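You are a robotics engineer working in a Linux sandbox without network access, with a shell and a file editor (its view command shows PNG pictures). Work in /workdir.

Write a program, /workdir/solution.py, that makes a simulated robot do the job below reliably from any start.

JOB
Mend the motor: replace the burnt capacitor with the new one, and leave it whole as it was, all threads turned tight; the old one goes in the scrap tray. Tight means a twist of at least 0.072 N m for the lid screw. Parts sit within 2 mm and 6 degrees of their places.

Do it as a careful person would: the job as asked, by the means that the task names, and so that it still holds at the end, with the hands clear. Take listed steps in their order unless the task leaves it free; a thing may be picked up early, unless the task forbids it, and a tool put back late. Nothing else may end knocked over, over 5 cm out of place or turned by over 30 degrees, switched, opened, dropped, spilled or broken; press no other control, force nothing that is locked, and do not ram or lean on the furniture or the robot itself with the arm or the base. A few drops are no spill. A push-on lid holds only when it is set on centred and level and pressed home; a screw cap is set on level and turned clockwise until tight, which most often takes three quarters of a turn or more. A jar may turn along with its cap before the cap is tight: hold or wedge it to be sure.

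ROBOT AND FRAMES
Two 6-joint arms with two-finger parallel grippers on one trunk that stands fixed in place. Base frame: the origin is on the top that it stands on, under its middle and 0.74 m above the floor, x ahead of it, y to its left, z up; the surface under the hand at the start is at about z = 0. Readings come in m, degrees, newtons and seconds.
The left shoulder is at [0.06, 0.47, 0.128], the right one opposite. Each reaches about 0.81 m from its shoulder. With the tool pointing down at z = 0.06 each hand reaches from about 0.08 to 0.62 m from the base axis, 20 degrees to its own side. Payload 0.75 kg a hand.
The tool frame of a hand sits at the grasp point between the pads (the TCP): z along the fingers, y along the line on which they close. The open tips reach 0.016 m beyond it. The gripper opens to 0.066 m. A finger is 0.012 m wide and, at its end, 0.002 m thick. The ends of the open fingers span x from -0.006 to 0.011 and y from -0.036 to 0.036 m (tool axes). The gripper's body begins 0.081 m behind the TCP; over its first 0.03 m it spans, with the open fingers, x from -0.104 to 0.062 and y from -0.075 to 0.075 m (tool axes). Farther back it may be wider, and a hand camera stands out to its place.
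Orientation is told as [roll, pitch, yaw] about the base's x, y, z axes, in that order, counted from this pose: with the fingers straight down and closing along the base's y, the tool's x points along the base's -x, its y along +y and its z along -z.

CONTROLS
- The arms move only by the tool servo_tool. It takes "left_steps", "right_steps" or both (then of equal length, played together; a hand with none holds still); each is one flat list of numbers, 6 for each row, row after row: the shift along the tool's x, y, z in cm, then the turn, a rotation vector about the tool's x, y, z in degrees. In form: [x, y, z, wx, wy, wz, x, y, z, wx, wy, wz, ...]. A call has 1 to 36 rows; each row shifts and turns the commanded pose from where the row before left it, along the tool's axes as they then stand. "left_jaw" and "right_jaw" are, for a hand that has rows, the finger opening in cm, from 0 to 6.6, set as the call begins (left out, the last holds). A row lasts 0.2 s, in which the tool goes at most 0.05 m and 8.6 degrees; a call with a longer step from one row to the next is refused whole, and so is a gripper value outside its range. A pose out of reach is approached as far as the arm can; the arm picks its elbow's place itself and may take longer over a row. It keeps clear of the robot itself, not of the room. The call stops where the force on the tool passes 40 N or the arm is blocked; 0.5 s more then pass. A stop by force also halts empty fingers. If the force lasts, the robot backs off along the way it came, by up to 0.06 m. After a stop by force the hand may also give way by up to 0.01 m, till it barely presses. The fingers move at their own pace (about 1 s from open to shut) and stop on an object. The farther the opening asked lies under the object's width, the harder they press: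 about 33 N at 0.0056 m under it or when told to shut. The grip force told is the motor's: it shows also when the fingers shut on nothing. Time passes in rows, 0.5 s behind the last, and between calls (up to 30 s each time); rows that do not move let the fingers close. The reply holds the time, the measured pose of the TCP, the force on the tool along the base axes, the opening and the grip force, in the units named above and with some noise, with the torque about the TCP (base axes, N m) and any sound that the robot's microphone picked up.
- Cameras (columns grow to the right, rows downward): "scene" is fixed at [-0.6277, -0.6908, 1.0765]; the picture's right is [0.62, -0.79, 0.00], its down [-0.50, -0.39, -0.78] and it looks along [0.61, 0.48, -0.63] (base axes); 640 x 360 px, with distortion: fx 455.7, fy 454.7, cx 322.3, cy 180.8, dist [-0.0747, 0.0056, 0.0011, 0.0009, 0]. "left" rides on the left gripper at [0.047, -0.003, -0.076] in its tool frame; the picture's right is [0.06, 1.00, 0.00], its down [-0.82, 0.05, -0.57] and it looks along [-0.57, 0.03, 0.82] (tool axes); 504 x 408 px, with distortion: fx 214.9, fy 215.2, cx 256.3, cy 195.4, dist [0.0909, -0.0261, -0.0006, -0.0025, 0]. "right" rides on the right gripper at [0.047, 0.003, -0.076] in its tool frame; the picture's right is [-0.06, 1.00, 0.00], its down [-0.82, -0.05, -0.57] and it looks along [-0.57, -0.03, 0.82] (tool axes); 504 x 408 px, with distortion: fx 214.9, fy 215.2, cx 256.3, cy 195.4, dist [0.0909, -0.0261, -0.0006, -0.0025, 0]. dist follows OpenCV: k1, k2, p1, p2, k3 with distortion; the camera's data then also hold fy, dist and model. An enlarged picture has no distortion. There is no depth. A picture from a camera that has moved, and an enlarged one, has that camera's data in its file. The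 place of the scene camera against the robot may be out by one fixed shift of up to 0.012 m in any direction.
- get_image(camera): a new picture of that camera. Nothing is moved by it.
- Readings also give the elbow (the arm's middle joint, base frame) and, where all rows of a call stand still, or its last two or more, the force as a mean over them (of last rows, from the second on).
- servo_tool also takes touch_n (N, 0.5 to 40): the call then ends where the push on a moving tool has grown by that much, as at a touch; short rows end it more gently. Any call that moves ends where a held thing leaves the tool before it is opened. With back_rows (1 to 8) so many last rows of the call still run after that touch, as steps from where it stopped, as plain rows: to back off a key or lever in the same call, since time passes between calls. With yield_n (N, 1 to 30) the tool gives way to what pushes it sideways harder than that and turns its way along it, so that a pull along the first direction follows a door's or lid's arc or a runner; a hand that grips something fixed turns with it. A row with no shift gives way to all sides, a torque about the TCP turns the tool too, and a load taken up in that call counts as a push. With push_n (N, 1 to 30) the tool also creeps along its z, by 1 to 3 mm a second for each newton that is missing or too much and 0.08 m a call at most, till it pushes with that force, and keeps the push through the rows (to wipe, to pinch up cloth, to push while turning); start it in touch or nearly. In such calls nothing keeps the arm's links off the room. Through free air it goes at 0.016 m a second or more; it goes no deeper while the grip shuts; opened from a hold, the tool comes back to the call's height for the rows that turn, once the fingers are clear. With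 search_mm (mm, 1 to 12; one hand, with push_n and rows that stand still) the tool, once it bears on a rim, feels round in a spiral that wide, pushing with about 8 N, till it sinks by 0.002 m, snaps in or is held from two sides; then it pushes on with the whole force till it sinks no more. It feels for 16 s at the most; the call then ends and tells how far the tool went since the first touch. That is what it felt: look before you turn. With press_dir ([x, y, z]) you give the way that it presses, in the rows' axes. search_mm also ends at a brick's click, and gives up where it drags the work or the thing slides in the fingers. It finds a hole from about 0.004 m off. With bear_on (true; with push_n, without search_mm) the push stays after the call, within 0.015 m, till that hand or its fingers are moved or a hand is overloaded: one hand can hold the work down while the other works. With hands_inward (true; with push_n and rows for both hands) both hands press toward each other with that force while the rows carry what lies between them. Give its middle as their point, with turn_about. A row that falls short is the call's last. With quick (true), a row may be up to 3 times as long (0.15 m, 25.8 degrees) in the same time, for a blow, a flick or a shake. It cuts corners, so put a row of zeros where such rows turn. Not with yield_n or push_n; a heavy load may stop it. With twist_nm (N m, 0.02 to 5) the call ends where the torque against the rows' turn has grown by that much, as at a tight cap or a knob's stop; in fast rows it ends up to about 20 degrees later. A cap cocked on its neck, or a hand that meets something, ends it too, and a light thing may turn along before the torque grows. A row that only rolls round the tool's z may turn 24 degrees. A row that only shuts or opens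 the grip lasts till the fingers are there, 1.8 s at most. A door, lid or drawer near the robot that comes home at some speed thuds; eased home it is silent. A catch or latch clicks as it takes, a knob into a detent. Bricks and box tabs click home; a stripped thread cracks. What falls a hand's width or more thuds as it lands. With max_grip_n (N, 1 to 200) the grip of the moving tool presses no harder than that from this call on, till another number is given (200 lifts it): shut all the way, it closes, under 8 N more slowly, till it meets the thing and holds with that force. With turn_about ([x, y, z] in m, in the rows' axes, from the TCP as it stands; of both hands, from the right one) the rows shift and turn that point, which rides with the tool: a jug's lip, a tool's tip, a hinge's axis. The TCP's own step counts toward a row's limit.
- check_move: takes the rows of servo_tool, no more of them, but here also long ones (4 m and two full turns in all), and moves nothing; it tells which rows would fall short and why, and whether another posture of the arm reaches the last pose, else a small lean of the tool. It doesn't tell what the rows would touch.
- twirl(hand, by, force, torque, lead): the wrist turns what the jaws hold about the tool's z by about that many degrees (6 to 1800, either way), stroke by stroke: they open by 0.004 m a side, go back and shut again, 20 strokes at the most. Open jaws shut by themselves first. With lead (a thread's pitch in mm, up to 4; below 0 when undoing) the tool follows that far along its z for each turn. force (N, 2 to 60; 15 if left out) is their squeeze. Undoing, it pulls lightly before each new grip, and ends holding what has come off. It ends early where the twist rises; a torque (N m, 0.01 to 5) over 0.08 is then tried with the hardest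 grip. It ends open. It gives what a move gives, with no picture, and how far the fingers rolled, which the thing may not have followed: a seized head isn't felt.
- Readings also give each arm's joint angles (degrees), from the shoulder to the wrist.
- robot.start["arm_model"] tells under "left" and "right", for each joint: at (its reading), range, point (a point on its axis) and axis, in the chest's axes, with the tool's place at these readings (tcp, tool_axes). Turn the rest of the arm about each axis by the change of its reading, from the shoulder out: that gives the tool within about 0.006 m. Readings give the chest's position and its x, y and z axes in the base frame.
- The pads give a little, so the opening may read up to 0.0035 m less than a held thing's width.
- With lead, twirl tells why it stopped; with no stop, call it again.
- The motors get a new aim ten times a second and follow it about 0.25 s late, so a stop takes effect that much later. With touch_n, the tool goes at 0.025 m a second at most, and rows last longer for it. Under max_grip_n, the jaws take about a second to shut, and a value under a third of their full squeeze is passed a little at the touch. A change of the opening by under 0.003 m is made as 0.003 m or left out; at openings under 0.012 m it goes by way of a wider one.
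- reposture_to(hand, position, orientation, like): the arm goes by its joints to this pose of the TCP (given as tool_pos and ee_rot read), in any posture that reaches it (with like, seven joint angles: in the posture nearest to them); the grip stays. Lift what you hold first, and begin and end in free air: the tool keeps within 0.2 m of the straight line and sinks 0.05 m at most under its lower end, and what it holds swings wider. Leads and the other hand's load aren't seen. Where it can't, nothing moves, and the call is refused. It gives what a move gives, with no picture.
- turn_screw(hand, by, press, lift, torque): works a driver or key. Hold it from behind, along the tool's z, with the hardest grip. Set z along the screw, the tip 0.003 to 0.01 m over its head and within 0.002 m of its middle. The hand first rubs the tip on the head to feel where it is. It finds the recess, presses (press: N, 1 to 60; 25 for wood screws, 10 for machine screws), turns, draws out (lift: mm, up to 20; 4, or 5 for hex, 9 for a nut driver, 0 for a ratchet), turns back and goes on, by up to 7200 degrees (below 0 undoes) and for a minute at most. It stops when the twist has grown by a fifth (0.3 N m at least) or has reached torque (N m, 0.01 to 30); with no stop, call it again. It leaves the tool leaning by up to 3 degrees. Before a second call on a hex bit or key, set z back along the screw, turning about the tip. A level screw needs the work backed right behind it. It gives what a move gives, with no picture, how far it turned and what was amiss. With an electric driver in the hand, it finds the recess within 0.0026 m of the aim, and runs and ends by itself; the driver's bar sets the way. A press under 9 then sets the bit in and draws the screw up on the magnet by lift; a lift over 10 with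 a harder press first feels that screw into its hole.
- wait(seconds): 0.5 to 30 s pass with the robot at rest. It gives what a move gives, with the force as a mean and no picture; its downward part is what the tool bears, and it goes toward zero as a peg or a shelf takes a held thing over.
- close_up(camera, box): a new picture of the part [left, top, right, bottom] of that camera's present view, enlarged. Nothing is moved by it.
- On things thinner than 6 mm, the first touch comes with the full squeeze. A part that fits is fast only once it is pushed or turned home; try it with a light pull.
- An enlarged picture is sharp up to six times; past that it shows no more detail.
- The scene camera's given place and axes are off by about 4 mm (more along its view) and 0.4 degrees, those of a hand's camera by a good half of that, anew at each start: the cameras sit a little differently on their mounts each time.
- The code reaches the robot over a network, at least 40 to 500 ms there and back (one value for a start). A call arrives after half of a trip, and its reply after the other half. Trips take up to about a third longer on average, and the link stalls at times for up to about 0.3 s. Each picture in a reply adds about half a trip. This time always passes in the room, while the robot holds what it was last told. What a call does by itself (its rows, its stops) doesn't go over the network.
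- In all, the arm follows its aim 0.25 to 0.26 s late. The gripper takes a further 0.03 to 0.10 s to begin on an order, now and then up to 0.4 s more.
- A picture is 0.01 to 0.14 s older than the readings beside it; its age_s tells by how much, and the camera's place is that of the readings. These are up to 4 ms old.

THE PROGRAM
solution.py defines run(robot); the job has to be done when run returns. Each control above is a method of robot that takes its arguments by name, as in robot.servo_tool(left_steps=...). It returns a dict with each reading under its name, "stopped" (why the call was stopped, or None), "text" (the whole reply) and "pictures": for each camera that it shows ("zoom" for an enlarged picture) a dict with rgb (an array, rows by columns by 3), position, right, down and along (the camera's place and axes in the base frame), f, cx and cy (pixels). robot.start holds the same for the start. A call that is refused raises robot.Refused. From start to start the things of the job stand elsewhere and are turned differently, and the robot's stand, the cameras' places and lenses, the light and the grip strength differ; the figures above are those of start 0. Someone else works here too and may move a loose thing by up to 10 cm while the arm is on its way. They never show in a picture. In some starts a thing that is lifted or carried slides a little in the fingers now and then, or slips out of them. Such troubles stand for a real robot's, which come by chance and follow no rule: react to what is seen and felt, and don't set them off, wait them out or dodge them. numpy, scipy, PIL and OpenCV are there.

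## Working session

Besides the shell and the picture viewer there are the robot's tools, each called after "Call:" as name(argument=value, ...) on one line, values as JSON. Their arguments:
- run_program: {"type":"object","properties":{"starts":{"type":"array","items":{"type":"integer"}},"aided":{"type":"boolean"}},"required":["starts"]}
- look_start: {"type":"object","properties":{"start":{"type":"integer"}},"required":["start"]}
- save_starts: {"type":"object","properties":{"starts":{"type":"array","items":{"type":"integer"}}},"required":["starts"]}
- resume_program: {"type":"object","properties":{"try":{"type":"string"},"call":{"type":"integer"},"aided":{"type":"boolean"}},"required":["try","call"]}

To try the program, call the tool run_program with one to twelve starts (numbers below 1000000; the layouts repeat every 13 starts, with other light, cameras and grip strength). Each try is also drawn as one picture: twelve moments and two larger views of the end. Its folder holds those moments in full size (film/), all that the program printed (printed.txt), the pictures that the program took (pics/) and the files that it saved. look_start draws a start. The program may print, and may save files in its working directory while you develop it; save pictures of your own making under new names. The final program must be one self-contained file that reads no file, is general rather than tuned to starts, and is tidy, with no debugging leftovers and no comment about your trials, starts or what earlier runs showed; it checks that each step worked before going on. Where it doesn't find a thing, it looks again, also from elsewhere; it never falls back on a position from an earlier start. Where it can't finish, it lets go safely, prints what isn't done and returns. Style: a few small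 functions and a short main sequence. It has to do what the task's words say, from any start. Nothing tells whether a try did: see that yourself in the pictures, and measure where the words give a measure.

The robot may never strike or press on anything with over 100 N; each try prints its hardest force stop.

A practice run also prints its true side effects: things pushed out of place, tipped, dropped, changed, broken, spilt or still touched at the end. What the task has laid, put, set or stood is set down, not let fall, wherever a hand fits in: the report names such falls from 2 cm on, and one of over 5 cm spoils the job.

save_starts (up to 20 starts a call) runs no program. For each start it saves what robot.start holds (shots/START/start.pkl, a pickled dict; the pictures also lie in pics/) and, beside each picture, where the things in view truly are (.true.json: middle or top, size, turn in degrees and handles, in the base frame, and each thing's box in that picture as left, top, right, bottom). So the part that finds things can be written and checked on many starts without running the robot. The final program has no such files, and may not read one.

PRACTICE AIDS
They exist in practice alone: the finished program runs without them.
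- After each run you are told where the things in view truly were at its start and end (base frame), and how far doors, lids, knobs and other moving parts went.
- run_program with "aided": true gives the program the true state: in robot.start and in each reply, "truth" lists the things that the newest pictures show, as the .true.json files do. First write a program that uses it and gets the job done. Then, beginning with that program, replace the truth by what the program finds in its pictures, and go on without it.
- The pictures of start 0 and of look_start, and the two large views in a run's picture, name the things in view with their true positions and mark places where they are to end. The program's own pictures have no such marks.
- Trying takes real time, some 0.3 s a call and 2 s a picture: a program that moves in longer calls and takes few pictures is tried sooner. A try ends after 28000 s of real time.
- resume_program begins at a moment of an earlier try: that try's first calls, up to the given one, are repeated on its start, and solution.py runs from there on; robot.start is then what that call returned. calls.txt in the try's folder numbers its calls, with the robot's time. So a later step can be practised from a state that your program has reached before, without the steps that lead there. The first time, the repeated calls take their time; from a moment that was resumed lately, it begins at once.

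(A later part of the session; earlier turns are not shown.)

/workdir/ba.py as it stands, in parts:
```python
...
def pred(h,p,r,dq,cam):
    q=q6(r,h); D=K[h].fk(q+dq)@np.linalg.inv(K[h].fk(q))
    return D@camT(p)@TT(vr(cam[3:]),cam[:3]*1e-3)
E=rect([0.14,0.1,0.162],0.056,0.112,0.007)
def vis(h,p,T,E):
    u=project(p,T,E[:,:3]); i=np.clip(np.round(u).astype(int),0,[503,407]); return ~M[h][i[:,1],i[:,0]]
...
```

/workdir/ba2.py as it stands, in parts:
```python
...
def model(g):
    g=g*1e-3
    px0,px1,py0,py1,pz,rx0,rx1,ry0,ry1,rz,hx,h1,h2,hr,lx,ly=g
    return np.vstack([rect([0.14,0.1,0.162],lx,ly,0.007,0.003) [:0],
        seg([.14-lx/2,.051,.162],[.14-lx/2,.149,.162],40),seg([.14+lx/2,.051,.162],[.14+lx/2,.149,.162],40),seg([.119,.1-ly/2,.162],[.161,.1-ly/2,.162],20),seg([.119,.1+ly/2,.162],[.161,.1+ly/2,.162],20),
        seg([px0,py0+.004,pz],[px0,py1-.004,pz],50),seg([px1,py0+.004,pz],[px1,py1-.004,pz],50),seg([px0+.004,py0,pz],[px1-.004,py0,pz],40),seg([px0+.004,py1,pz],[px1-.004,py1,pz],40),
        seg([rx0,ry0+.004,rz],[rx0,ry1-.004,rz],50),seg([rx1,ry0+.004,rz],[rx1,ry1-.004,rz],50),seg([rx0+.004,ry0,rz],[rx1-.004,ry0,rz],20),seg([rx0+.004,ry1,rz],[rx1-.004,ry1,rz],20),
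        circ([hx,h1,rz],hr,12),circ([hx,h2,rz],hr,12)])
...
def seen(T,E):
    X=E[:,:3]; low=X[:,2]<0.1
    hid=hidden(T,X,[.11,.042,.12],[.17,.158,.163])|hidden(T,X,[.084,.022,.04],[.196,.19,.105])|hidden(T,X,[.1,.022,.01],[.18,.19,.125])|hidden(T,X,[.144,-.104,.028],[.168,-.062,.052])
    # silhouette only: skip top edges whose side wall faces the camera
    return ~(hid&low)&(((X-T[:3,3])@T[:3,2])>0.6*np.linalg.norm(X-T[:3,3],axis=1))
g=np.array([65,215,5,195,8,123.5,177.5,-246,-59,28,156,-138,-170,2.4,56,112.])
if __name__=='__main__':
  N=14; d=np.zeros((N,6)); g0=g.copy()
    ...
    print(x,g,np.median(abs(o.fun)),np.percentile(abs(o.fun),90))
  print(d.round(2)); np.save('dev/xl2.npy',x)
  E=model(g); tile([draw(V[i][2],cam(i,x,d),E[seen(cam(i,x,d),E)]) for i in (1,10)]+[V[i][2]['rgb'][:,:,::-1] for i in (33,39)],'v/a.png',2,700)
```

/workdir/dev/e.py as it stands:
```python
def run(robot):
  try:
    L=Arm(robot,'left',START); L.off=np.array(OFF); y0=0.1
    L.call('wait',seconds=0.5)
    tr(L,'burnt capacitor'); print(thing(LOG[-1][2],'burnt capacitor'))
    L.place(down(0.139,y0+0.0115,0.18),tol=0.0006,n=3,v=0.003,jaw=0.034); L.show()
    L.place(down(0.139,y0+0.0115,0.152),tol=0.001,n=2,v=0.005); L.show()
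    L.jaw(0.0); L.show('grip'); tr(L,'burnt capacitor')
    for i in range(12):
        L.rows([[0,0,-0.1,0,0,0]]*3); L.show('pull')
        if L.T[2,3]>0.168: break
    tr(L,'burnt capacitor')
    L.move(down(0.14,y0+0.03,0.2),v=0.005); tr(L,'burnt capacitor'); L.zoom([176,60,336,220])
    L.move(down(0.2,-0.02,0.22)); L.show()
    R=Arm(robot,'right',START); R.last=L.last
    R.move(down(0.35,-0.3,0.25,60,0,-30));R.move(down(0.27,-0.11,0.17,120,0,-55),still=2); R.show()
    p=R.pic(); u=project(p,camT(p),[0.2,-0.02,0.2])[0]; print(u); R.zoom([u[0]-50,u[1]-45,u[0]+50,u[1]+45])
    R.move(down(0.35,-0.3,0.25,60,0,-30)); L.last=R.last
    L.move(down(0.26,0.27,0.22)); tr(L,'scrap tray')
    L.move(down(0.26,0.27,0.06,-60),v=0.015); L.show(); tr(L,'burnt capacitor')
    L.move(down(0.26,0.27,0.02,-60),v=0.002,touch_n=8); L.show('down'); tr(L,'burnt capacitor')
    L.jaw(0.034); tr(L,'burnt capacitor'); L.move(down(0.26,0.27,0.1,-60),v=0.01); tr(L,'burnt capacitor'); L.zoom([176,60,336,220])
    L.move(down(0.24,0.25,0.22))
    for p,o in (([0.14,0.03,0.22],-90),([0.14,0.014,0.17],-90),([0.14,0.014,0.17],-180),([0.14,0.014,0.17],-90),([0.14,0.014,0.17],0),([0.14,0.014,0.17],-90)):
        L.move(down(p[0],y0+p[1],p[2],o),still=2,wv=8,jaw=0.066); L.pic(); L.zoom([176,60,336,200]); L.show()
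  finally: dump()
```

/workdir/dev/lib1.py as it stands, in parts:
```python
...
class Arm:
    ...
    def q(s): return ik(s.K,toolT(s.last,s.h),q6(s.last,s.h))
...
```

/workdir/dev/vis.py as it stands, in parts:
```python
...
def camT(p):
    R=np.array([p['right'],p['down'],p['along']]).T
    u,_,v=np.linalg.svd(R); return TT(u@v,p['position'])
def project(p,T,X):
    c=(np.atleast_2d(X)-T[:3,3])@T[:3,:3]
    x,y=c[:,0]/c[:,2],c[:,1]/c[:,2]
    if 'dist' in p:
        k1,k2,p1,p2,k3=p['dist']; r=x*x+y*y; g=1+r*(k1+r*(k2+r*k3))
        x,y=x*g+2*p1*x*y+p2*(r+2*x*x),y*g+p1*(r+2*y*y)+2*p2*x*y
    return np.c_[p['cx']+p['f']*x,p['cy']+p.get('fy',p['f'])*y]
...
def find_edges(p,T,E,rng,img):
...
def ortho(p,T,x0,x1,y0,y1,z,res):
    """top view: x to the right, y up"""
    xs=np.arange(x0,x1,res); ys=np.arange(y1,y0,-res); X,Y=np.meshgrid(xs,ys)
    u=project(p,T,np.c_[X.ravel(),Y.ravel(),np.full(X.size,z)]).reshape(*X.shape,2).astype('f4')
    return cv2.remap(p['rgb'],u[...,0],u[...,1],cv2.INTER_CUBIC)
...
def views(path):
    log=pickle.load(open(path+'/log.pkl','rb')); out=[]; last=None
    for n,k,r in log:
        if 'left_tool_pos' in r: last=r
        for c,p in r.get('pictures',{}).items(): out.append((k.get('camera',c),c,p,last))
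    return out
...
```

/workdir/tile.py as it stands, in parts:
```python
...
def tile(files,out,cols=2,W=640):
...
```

View /workdir/v/a.png

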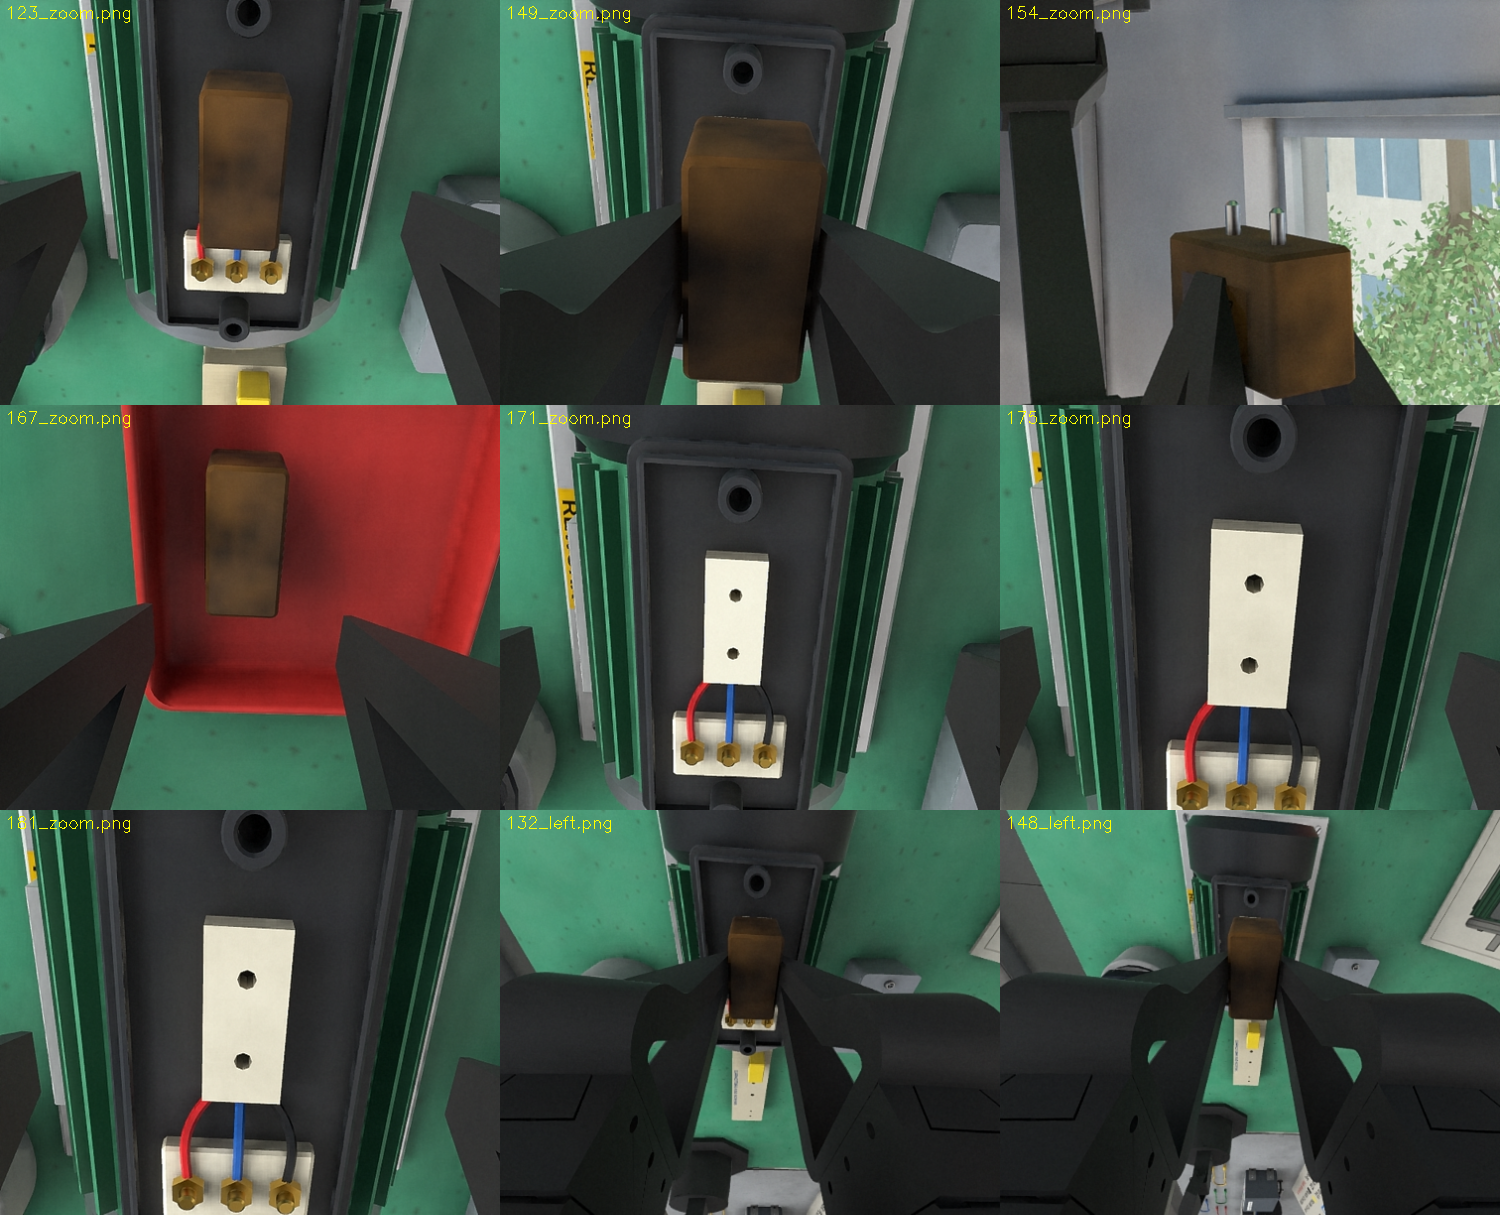

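```bash
cd /workdir; cat > ba3.py <<'E'
from ba2 import *
x=np.load('dev/xl2.npy')
g=np.array([65,215,5,195,6,122,178,-251,-60,24,156,-139.4,-171.4,2.5,56,112.])
E0=model(g)[120:]
W=views('runs/010_start3')[-12:]+views('runs/009_start3')[-12:]
def fitq(ps,r,E,rngs,d=np.zeros(6),w=4):
    for rng in rngs:
        ob=[]
        for p in ps:
            T=pred('left',p,r,x[:6]+d,x[6:]); q,n,ok=find_edges(p,T,E,rng*(1.5 if 'dist' not in p else 1),p['rgb'].astype('f4')); ok&=vis('left',ps[0],T,E)&seen(T,E); ob.append((p,q[ok],n[ok],E[ok,:3]))
        o=least_squares(lambda d:np.concatenate([((project(p,pred('left',p,r,x[:6]+d,x[6:]),X)-q)*n).sum(1) for p,q,n,X in ob]+[d*w]),d,loss='cauchy',f_scale=rng/6); d=o.x
    return d,np.median(abs(o.fun)),len(o.fun)
def grid(im,x0,y1,res,st=0.01):
    im=im[:,:,::-1].copy(); im=(255*(im/255)**0.6).astype('u1')
    for x in np.arange(np.ceil(x0/st)*st,x0+im.shape[1]*res,st): u=int(round((x-x0)/res)); cv2.line(im,(u,0),(u,12),(0,0,255)); cv2.putText(im,'%d'%round(x*1000),(u-10,24),0,0.35,(0,0,255))
    for y in np.arange(np.floor(y1/st)*st,y1-im.shape[0]*res,-st): v=int(round((y1-y)/res)); cv2.line(im,(0,v),(12,v),(0,0,255)); cv2.putText(im,'%d'%round(y*1000),(14,v+4),0,0.35,(0,0,255))
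    return im
if __name__=='__main__':
    D=[]
    for i in range(0,24,2):
        d,m,n=fitq([W[i][2]],W[i][3],E0,(3,2,2)); D.append(d); print(d.round(2),round(m,2),n)
    np.save('dev/D.npy',D)
    cv2.imwrite('v/a.png',np.hstack([grid(ortho(W[i+1][2],pred('left',W[i+1][2],W[i][3],x[:6]+D[i//2],x[6:]),0.105,0.175,0.035,0.165,z,0.0002),0.105,0.165,0.0002) for i,z in ((0,0.130),(0,0.125),(18,0.125),(16,0.125))]))
E
python3 ba3.py
```

```text
[-0.06 -0.03  0.01 -0.05  0.04  0.  ] 0.08 130
[-0.11 -0.    0.01 -0.05  0.02  0.01] 0.05 90
[ 0.03 -0.    0.03 -0.25  0.05 -0.03] 0.1 51
[-0.12 -0.01  0.02 -0.05  0.02  0.  ] 0.06 93
[-0.08  0.03  0.02 -0.03 -0.01  0.02] 0.08 18
[-0.14 -0.02  0.02 -0.02  0.04  0.02] 0.08 79
[-0.02 -0.03  0.02 -0.11  0.06 -0.01] 0.07 128
[-0.07 -0.04  0.02 -0.2   0.03  0.01] 0.09 98
[-0.13 -0.04 -0.01 -0.01  0.   -0.09] 0.11 134
[ 0.01 -0.01  0.03 -0.21 -0.02 -0.01] 0.09 100
[0. 0. 0. 0. 0. 0.] 0.0 6
[-0.11 -0.38  0.01 -0.05  0.53  0.01] 0.08 122
```

View /workdir/v/a.png

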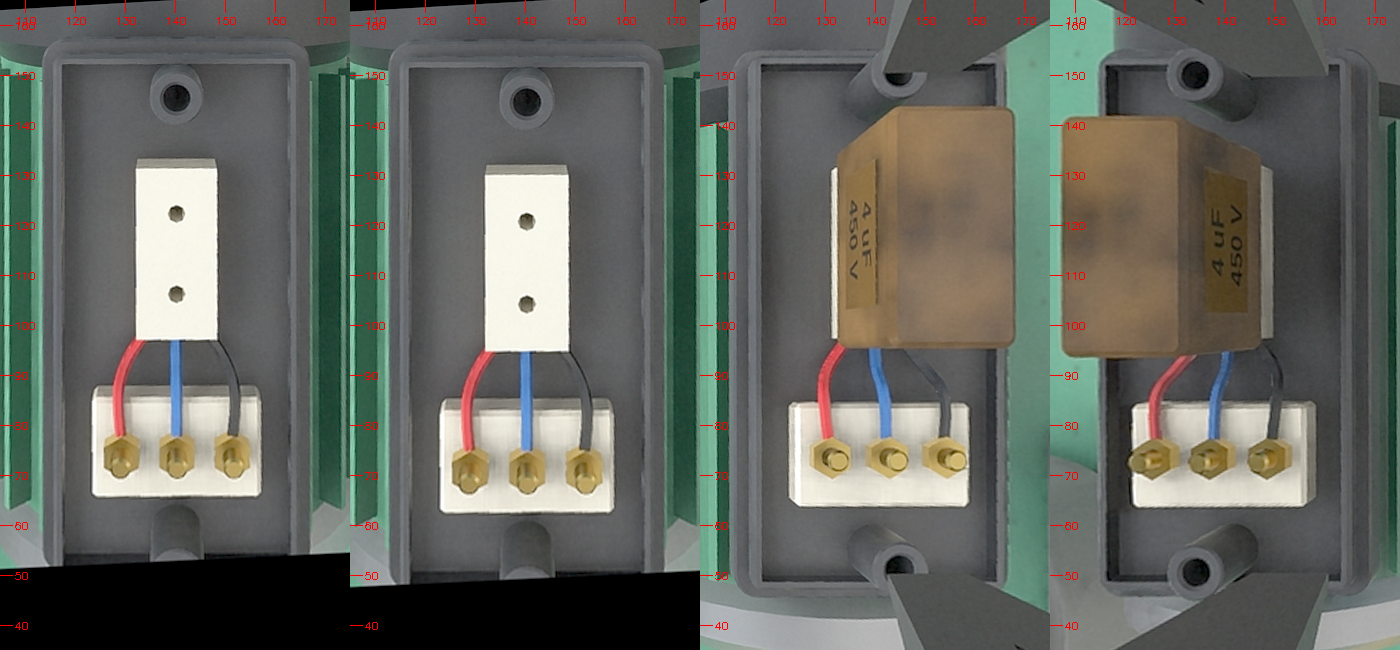

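Call:
save_starts(starts=[100,101,102,103,104,105,106,107,108,109,110,111,112,113,114,115,116,117,118,119])

```text
shots/100: start.pkl, pics/000_scene.true.json, pics/000_right.true.json, pics/000_left.true.json
shots/101: start.pkl, pics/000_scene.true.json, pics/000_right.true.json, pics/000_left.true.json
shots/102: start.pkl, pics/000_scene.true.json, pics/000_right.true.json, pics/000_left.true.json
shots/103: start.pkl, pics/000_scene.true.json, pics/000_right.true.json, pics/000_left.true.json
shots/104: start.pkl, pics/000_scene.true.json, pics/000_right.true.json, pics/000_left.true.json
shots/105: start.pkl, pics/000_scene.true.json, pics/000_right.true.json, pics/000_left.true.json
shots/106: start.pkl, pics/000_scene.true.json, pics/000_right.true.json, pics/000_left.true.json
shots/107: start.pkl, pics/000_scene.true.json, pics/000_right.true.json, pics/000_left.true.json
shots/108: start.pkl, pics/000_scene.true.json, pics/000_right.true.json, pics/000_left.true.json
shots/109: start.pkl, pics/000_scene.true.json, pics/000_right.true.json, pics/000_left.true.json
shots/110: start.pkl, pics/000_scene.true.json, pics/000_right.true.json, pics/000_left.true.json
shots/111: start.pkl, pics/000_scene.true.json, pics/000_right.true.json, pics/000_left.true.json
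shots/112: start.pkl, pics/000_scene.true.json, pics/000_right.true.json, pics/000_left.true.json
shots/113: start.pkl, pics/000_scene.true.json, pics/000_right.true.json, pics/000_left.true.json
shots/114: start.pkl, pics/000_scene.true.json, pics/000_right.true.json, pics/000_left.true.json
shots/115: start.pkl, pics/000_scene.true.json, pics/000_right.true.json, pics/000_left.true.json
shots/116: start.pkl, pics/000_scene.true.json, pics/000_right.true.json, pics/000_left.true.json
shots/117: start.pkl, pics/000_scene.true.json, pics/000_right.true.json, pics/000_left.true.json
shots/118: start.pkl, pics/000_scene.true.json, pics/000_right.true.json, pics/000_left.true.json
shots/119: start.pkl, pics/000_scene.true.json, pics/000_right.true.json, pics/000_left.true.json
```

Call:
save_starts(starts=[120,121,122,123,124,125,126,127,128,129,130,131,132,133,134,135,136,137,138,139])

```text
shots/120: start.pkl, pics/000_scene.true.json, pics/000_right.true.json, pics/000_left.true.json
shots/121: start.pkl, pics/000_scene.true.json, pics/000_right.true.json, pics/000_left.true.json
shots/122: start.pkl, pics/000_scene.true.json, pics/000_right.true.json, pics/000_left.true.json
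shots/123: start.pkl, pics/000_scene.true.json, pics/000_right.true.json, pics/000_left.true.json
shots/124: start.pkl, pics/000_scene.true.json, pics/000_right.true.json, pics/000_left.true.json
shots/125: start.pkl, pics/000_scene.true.json, pics/000_right.true.json, pics/000_left.true.json
shots/126: start.pkl, pics/000_scene.true.json, pics/000_right.true.json, pics/000_left.true.json
shots/127: start.pkl, pics/000_scene.true.json, pics/000_right.true.json, pics/000_left.true.json
shots/128: start.pkl, pics/000_scene.true.json, pics/000_right.true.json, pics/000_left.true.json
shots/129: start.pkl, pics/000_scene.true.json, pics/000_right.true.json, pics/000_left.true.json
shots/130: start.pkl, pics/000_scene.true.json, pics/000_right.true.json, pics/000_left.true.json
shots/131: start.pkl, pics/000_scene.true.json, pics/000_right.true.json, pics/000_left.true.json
shots/132: start.pkl, pics/000_scene.true.json, pics/000_right.true.json, pics/000_left.true.json
shots/133: start.pkl, pics/000_scene.true.json, pics/000_right.true.json, pics/000_left.true.json
shots/134: start.pkl, pics/000_scene.true.json, pics/000_right.true.json, pics/000_left.true.json
shots/135: start.pkl, pics/000_scene.true.json, pics/000_right.true.json, pics/000_left.true.json
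shots/136: start.pkl, pics/000_scene.true.json, pics/000_right.true.json, pics/000_left.true.json
shots/137: start.pkl, pics/000_scene.true.json, pics/000_right.true.json, pics/000_left.true.json
shots/138: start.pkl, pics/000_scene.true.json, pics/000_right.true.json, pics/000_left.true.json
shots/139: start.pkl, pics/000_scene.true.json, pics/000_right.true.json, pics/000_left.true.json
```

```bash
cd /workdir; cat > t.py <<'E'
import sys,glob; sys.path.insert(0,'dev')
from vis import *; from tile import tile
ims=[]
for s in list(range(13))+list(range(100,140)):
    d=pickle.load(open(f'shots/{s}/start.pkl','rb')); p=d['pictures']['scene']; T=camT(p)
    th={t['name']:t for t in json.load(open(f'shots/{s}/pics/000_scene.true.json'))['things']}
    c=np.array(th['terminal box lid']['centre']); u=project(p,T,c+[0,0,-0.05])[0].astype(int)
    im=np.pad(p['rgb'],((100,100),(120,120),(0,0)))[u[1]+100-65:u[1]+100+65,u[0]:u[0]+240,::-1].copy(); cv2.putText(im,str(s),(2,14),0,0.5,(0,255,255)); ims.append(im)
    if s>=100: print(s,s%13,c[:2],th.get('new capacitor',{}).get('centre'),th.get('scrap tray',{}).get('centre'),p['position'].round(2)) if s<108 else None
tile(ims[13:],'v/a.png',6,240)
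E
python3 t.py
```

```text
100 9 [0.14 0.1 ] [0.156, -0.083, 0.034] [0.261, 0.341, 0.015] [-0.09 -0.06  1.15]
101 10 [0.14 0.05] [0.156, -0.133, 0.034] [0.141, 0.243, 0.015] [-0.21  0.04  1.15]
102 11 [0.14 0.1 ] [0.156, -0.083, 0.034] [0.252, 0.365, 0.015] [-0.18 -0.53  0.99]
103 12 [0.14 0.1 ] [0.156, -0.083, 0.034] [0.069, 0.292, 0.015] [-0.28  0.15  1.19]
104 0 [0.14 0.05] [0.156, -0.133, 0.034] [0.147, 0.255, 0.015] [-0.25  0.05  1.11]
105 1 [0.14 0.1 ] [0.156, -0.083, 0.034] [0.2, 0.377, 0.015] [-0.2   0.06  1.17]
106 2 [0.14 0.1 ] [0.156, -0.083, 0.034] [0.09, 0.293, 0.015] [-0.62  1.15  0.64]
107 3 [0.14 0.1 ] [0.156, -0.083, 0.034] [0.273, 0.29, 0.015] [-0.06  0.53  1.01]
```

View /workdir/v/a.png

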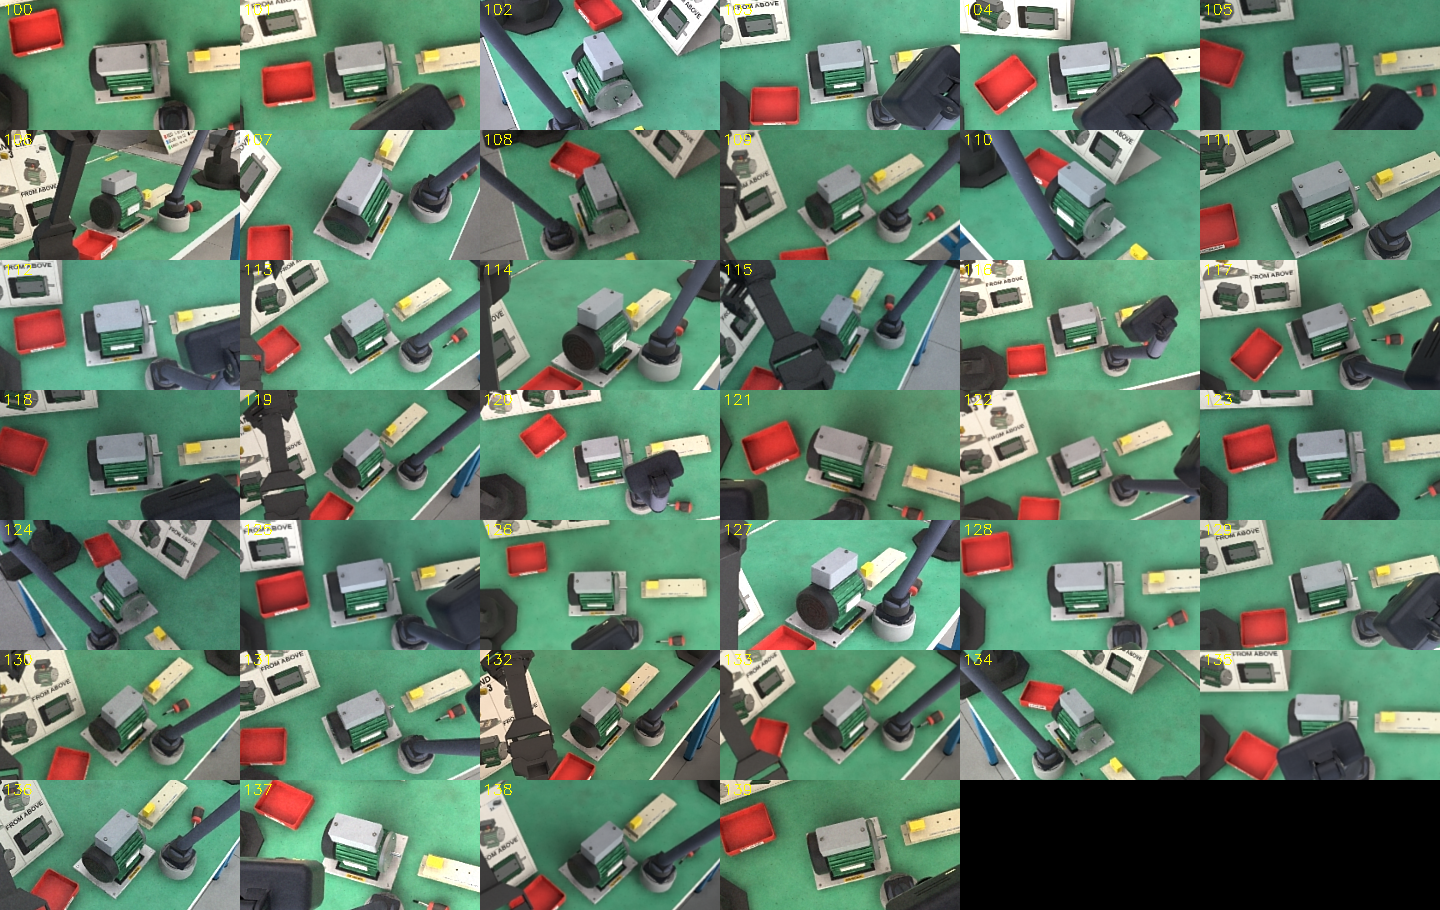

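```bash
cd /workdir && ls -la . dev runs && cat dev/vis.py
```

```text
.:
total 68
drwxr-xr-x  8 agent agent  4096 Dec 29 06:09 .
drwxr-xr-x 22 root  root   4096 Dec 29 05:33 ..
-rw-r--r--  1 agent agent  2801 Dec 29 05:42 ba.py
-rw-r--r--  1 agent agent  2455 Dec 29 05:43 ba2.py
-rw-r--r--  1 agent agent  1617 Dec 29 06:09 ba3.py
drwxr-xr-x  2 agent agent  4096 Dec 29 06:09 dev
drwxr-xr-x  2 agent agent  4096 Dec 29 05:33 pics
-rw-r--r--  1 agent agent   776 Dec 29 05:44 plot.py
drwxr-xr-x 13 agent agent  4096 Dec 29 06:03 runs
drwxr-xr-x 55 agent agent  4096 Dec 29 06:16 shots
-rw-r--r--  1 agent agent 11789 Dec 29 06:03 solution.py
drwxr-xr-x  3 agent agent  4096 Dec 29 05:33 start0
-rw-r--r--  1 agent agent   771 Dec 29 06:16 t.py
-rw-r--r--  1 agent agent   764 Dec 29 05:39 tile.py
drwxr-xr-x  2 agent agent  4096 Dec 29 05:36 v

dev:
total 44
drwxr-xr-x 2 agent agent 4096 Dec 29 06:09 .
drwxr-xr-x 8 agent agent 4096 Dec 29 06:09 ..
-rw-r--r-- 1 agent agent  704 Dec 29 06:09 D.npy
-rw-r--r-- 1 agent agent 1666 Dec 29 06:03 e.py
-rw-r--r-- 1 agent agent 2090 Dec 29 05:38 lib0.py
-rw-r--r-- 1 agent agent 2965 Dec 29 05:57 lib1.py
-rw-r--r-- 1 agent agent 1543 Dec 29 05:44 s3.py
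-rw-r--r-- 1 agent agent 5615 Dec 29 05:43 vis.py
-rw-r--r-- 1 agent agent  224 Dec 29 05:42 xl.npy
-rw-r--r-- 1 agent agent  224 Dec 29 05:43 xl2.npy

runs:
total 52
drwxr-xr-x 13 agent agent 4096 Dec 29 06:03 .
drwxr-xr-x  8 agent agent 4096 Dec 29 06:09 ..
drwxr-xr-x  3 agent agent 4096 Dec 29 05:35 002_start1
drwxr-xr-x  4 agent agent 4096 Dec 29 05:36 003_start2
drwxr-xr-x  4 agent agent 4096 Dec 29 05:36 003_start3
drwxr-xr-x  4 agent agent 4096 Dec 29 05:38 004_start3
drwxr-xr-x  4 agent agent 4096 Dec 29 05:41 005_start3
drwxr-xr-x  4 agent agent 4096 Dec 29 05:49 006_start3
drwxr-xr-x  4 agent agent 4096 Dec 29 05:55 007_start3
drwxr-xr-x  4 agent agent 4096 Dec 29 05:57 008_start3
drwxr-xr-x  4 agent agent 4096 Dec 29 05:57 008_start8
drwxr-xr-x  4 agent agent 4096 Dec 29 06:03 009_start3
drwxr-xr-x  4 agent agent 4096 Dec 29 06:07 010_start3
import numpy as np, cv2, pickle, json
from scipy.spatial.transform import Rotation as Rot
from scipy.ndimage import map_coordinates, gaussian_filter1d
from scipy.optimize import least_squares
np.set_printoptions(precision=4,suppress=True,linewidth=160)
R0=np.diag([-1.,1,-1])
def rpy(r,p,y): return Rot.from_euler('xyz',[r,p,y],degrees=True).as_matrix()@R0
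def rv(R): return np.degrees(Rot.from_matrix(R).as_rotvec())
def vr(v): return Rot.from_rotvec(np.radians(v)).as_matrix()
def TT(R,p):
    T=np.eye(4);T[:3,:3]=R;T[:3,3]=p;return T
def camT(p):
    R=np.array([p['right'],p['down'],p['along']]).T
    u,_,v=np.linalg.svd(R); return TT(u@v,p['position'])
def project(p,T,X):
    c=(np.atleast_2d(X)-T[:3,3])@T[:3,:3]
    x,y=c[:,0]/c[:,2],c[:,1]/c[:,2]
    if 'dist' in p:
        k1,k2,p1,p2,k3=p['dist']; r=x*x+y*y; g=1+r*(k1+r*(k2+r*k3))
        x,y=x*g+2*p1*x*y+p2*(r+2*x*x),y*g+p1*(r+2*y*y)+2*p2*x*y
    return np.c_[p['cx']+p['f']*x,p['cy']+p.get('fy',p['f'])*y]
def rays(p,T,uv):
    K=np.array([[p['f'],0,p['cx']],[0,p.get('fy',p['f']),p['cy']],[0,0,1]])
    n=cv2.undistortPoints(np.array(uv,float).reshape(-1,1,2),K,np.array(p.get('dist',np.zeros(5)),float)).reshape(-1,2)
    return np.c_[n,np.ones(len(n))]@T[:3,:3].T
def onplane(p,T,uv,z):
    d=rays(p,T,uv); return T[:3,3]+d*((z-T[2,3])/d[:,2])[:,None]
def seg(a,b,n):
    a,b=np.array(a,float),np.array(b,float); t=np.linspace(0,1,n)[:,None]
    return np.c_[a+(b-a)*t,np.tile((b-a)/np.linalg.norm(b-a),(n,1))]
def circ(c,r,n,a0=0,a1=360):
    a=np.radians(np.linspace(a0,a1,n,endpoint=False)); z=0*a
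    return np.c_[c[0]+r*np.cos(a),c[1]+r*np.sin(a),c[2]+z,-np.sin(a),np.cos(a),z]
def rect(c,sx,sy,cut,step=0.002):
    x,y,z=c;a,b=sx/2,sy/2;nx=int((sx-2*cut)/step)+1;ny=int((sy-2*cut)/step)+1
    return np.vstack([seg([x-a+cut,y-b,z],[x+a-cut,y-b,z],nx),seg([x+a,y-b+cut,z],[x+a,y+b-cut,z],ny),seg([x+a-cut,y+b,z],[x-a+cut,y+b,z],nx),seg([x-a,y+b-cut,z],[x-a,y-b+cut,z],ny)])
def nudge(T,x):
    return TT(vr(x[3:])@T[:3,:3],T[:3,3]+x[:3])
def find_edges(p,T,E,rng,img):
    u=project(p,T,E[:,:3]); t=project(p,T,E[:,:3]+1e-4*E[:,3:6])-u; t/=np.linalg.norm(t,axis=1)[:,None]; n=np.c_[t[:,1],-t[:,0]]
    s=np.arange(-rng-1,rng+1.01,0.5)
    pr=0
    for k in (-1.5,0,1.5):
        q=u[:,None]+s[None,:,None]*n[:,None]+k*t[:,None]
        pr=pr+cv2.remap(img,q[...,0].astype('f4'),q[...,1].astype('f4'),cv2.INTER_LINEAR,borderMode=cv2.BORDER_REPLICATE)/3
    g=np.linalg.norm(gaussian_filter1d(pr,1.6,axis=1,order=1),axis=2)*2
    gw=g*np.exp(-0.5*(s/rng)**2)
    i=gw[:,2:-2].argmax(1)+2; r=np.arange(len(u))
    a,b,c=g[r,i-1],g[r,i],g[r,i+1]
    off=s[i]+0.5*np.clip(0.5*(a-c)/np.minimum(a-2*b+c,-1e-9),-1,1)
    h,w=img.shape[:2]
    ok=(b>2)&(u[:,0]>2)&(u[:,0]<w-3)&(u[:,1]>2)&(u[:,1]<h-3)&(b>=a)&(b>=c)
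    return u+off[:,None]*n,n,ok
def fit(pics,T,E,rngs=(12,8,5,3,2,2)):
    imgs=[p['rgb'].astype('f4') for p in pics]
    for rng in rngs:
        obs=[find_edges(p,T,E,rng,im) for p,im in zip(pics,imgs)]
        def res(x):
            Tx=nudge(T,x*[1e-3,1e-3,1e-3,1,1,1])
            return np.concatenate([((project(p,Tx,E[ok,:3])-q[ok])*n[ok]).sum(1) for p,(q,n,ok) in zip(pics,obs)]+[x*0.02])
        o=least_squares(res,np.zeros(6),loss='cauchy',f_scale=max(0.3,rng/6))
        T=nudge(T,o.x*[1e-3,1e-3,1e-3,1,1,1])
    r=o.fun[:-6]
    return T,(len(r),np.median(abs(r)),np.mean(abs(r)<0.7))
def draw(p,T,E,s=2):
    im=cv2.resize(p['rgb'][:,:,::-1],None,fx=s,fy=s,interpolation=cv2.INTER_CUBIC)
    for u in project(p,T,E[:,:3]):
        if np.all(abs(u)<5000): cv2.circle(im,tuple(np.round(((u+0.5)*s-0.5)*16).astype(int)),12,(0,0,255),-1,cv2.LINE_AA,4)
    return im
def loadpic(path):
    p=json.load(open(path+'.json')); p={k:(np.array(v) if isinstance(v,list) else v) for k,v in p.items()}
    p['rgb']=cv2.imread(path+'.png')[:,:,::-1].copy(); return p
def ortho(p,T,x0,x1,y0,y1,z,res):
    """top view: x to the right, y up"""
    xs=np.arange(x0,x1,res); ys=np.arange(y1,y0,-res); X,Y=np.meshgrid(xs,ys)
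    u=project(p,T,np.c_[X.ravel(),Y.ravel(),np.full(X.size,z)]).reshape(*X.shape,2).astype('f4')
    return cv2.remap(p['rgb'],u[...,0],u[...,1],cv2.INTER_CUBIC)
class Kin:
    def __init__(s,start,h):
        m=start['arm_model'][h]; k=[0,1,3,4,5,6]; c=np.array(start['chest position'])
        s.q0=np.array(m['at'])[k]; s.pt=np.array(m['point'])[k]+[0,0,0.128]; s.ax=np.array(m['axis'])[k]; s.ax/=np.linalg.norm(s.ax,axis=1)[:,None]
        u,_,v=np.linalg.svd(np.array(m['tool_axes']).T); s.T0=TT(u@v,np.array(m['tcp'])+[0,0,0.128])
    def fk(s,q,full=False):
        T=np.eye(4); A=[];P=[]
        for a,p,d in zip(s.ax,s.pt,np.array(q)-s.q0):
            A.append(T[:3,:3]@a);P.append(T[:3,:3]@p+T[:3,3])
            R=vr(a*d); T=T@TT(R,p-R@p)
        T=T@s.T0
        return (T,np.array(A),np.array(P)) if full else T
def q6(r,h): return np.array(r[h+'_joint angles'])[[0,1,3,4,5,6]]
def toolT(r,h): return TT(rpy(*r[h+'_ee_rot']),r[h+'_tool_pos'])
def views(path):
    log=pickle.load(open(path+'/log.pkl','rb')); out=[]; last=None
    for n,k,r in log:
        if 'left_tool_pos' in r: last=r
        for c,p in r.get('pictures',{}).items(): out.append((k.get('camera',c),c,p,last))
    return out
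def ik(K,T,q):
    q=np.array(q,float)
    for _ in range(20):
        F,A,P=K.fk(q,True); J=np.vstack([np.cross(A,F[:3,3]-P).T,A.T])
        e=np.r_[T[:3,3]-F[:3,3],np.radians(rv(T[:3,:3]@F[:3,:3].T))]
        q+=np.degrees(np.linalg.solve(J.T@J+1e-6*np.eye(6),J.T@e))
        if abs(e).max()<1e-6: break
    return q
def jac(K,q):
    F,A,P=K.fk(q,True); return np.vstack([np.cross(A,F[:3,3]-P).T,A.T])
```

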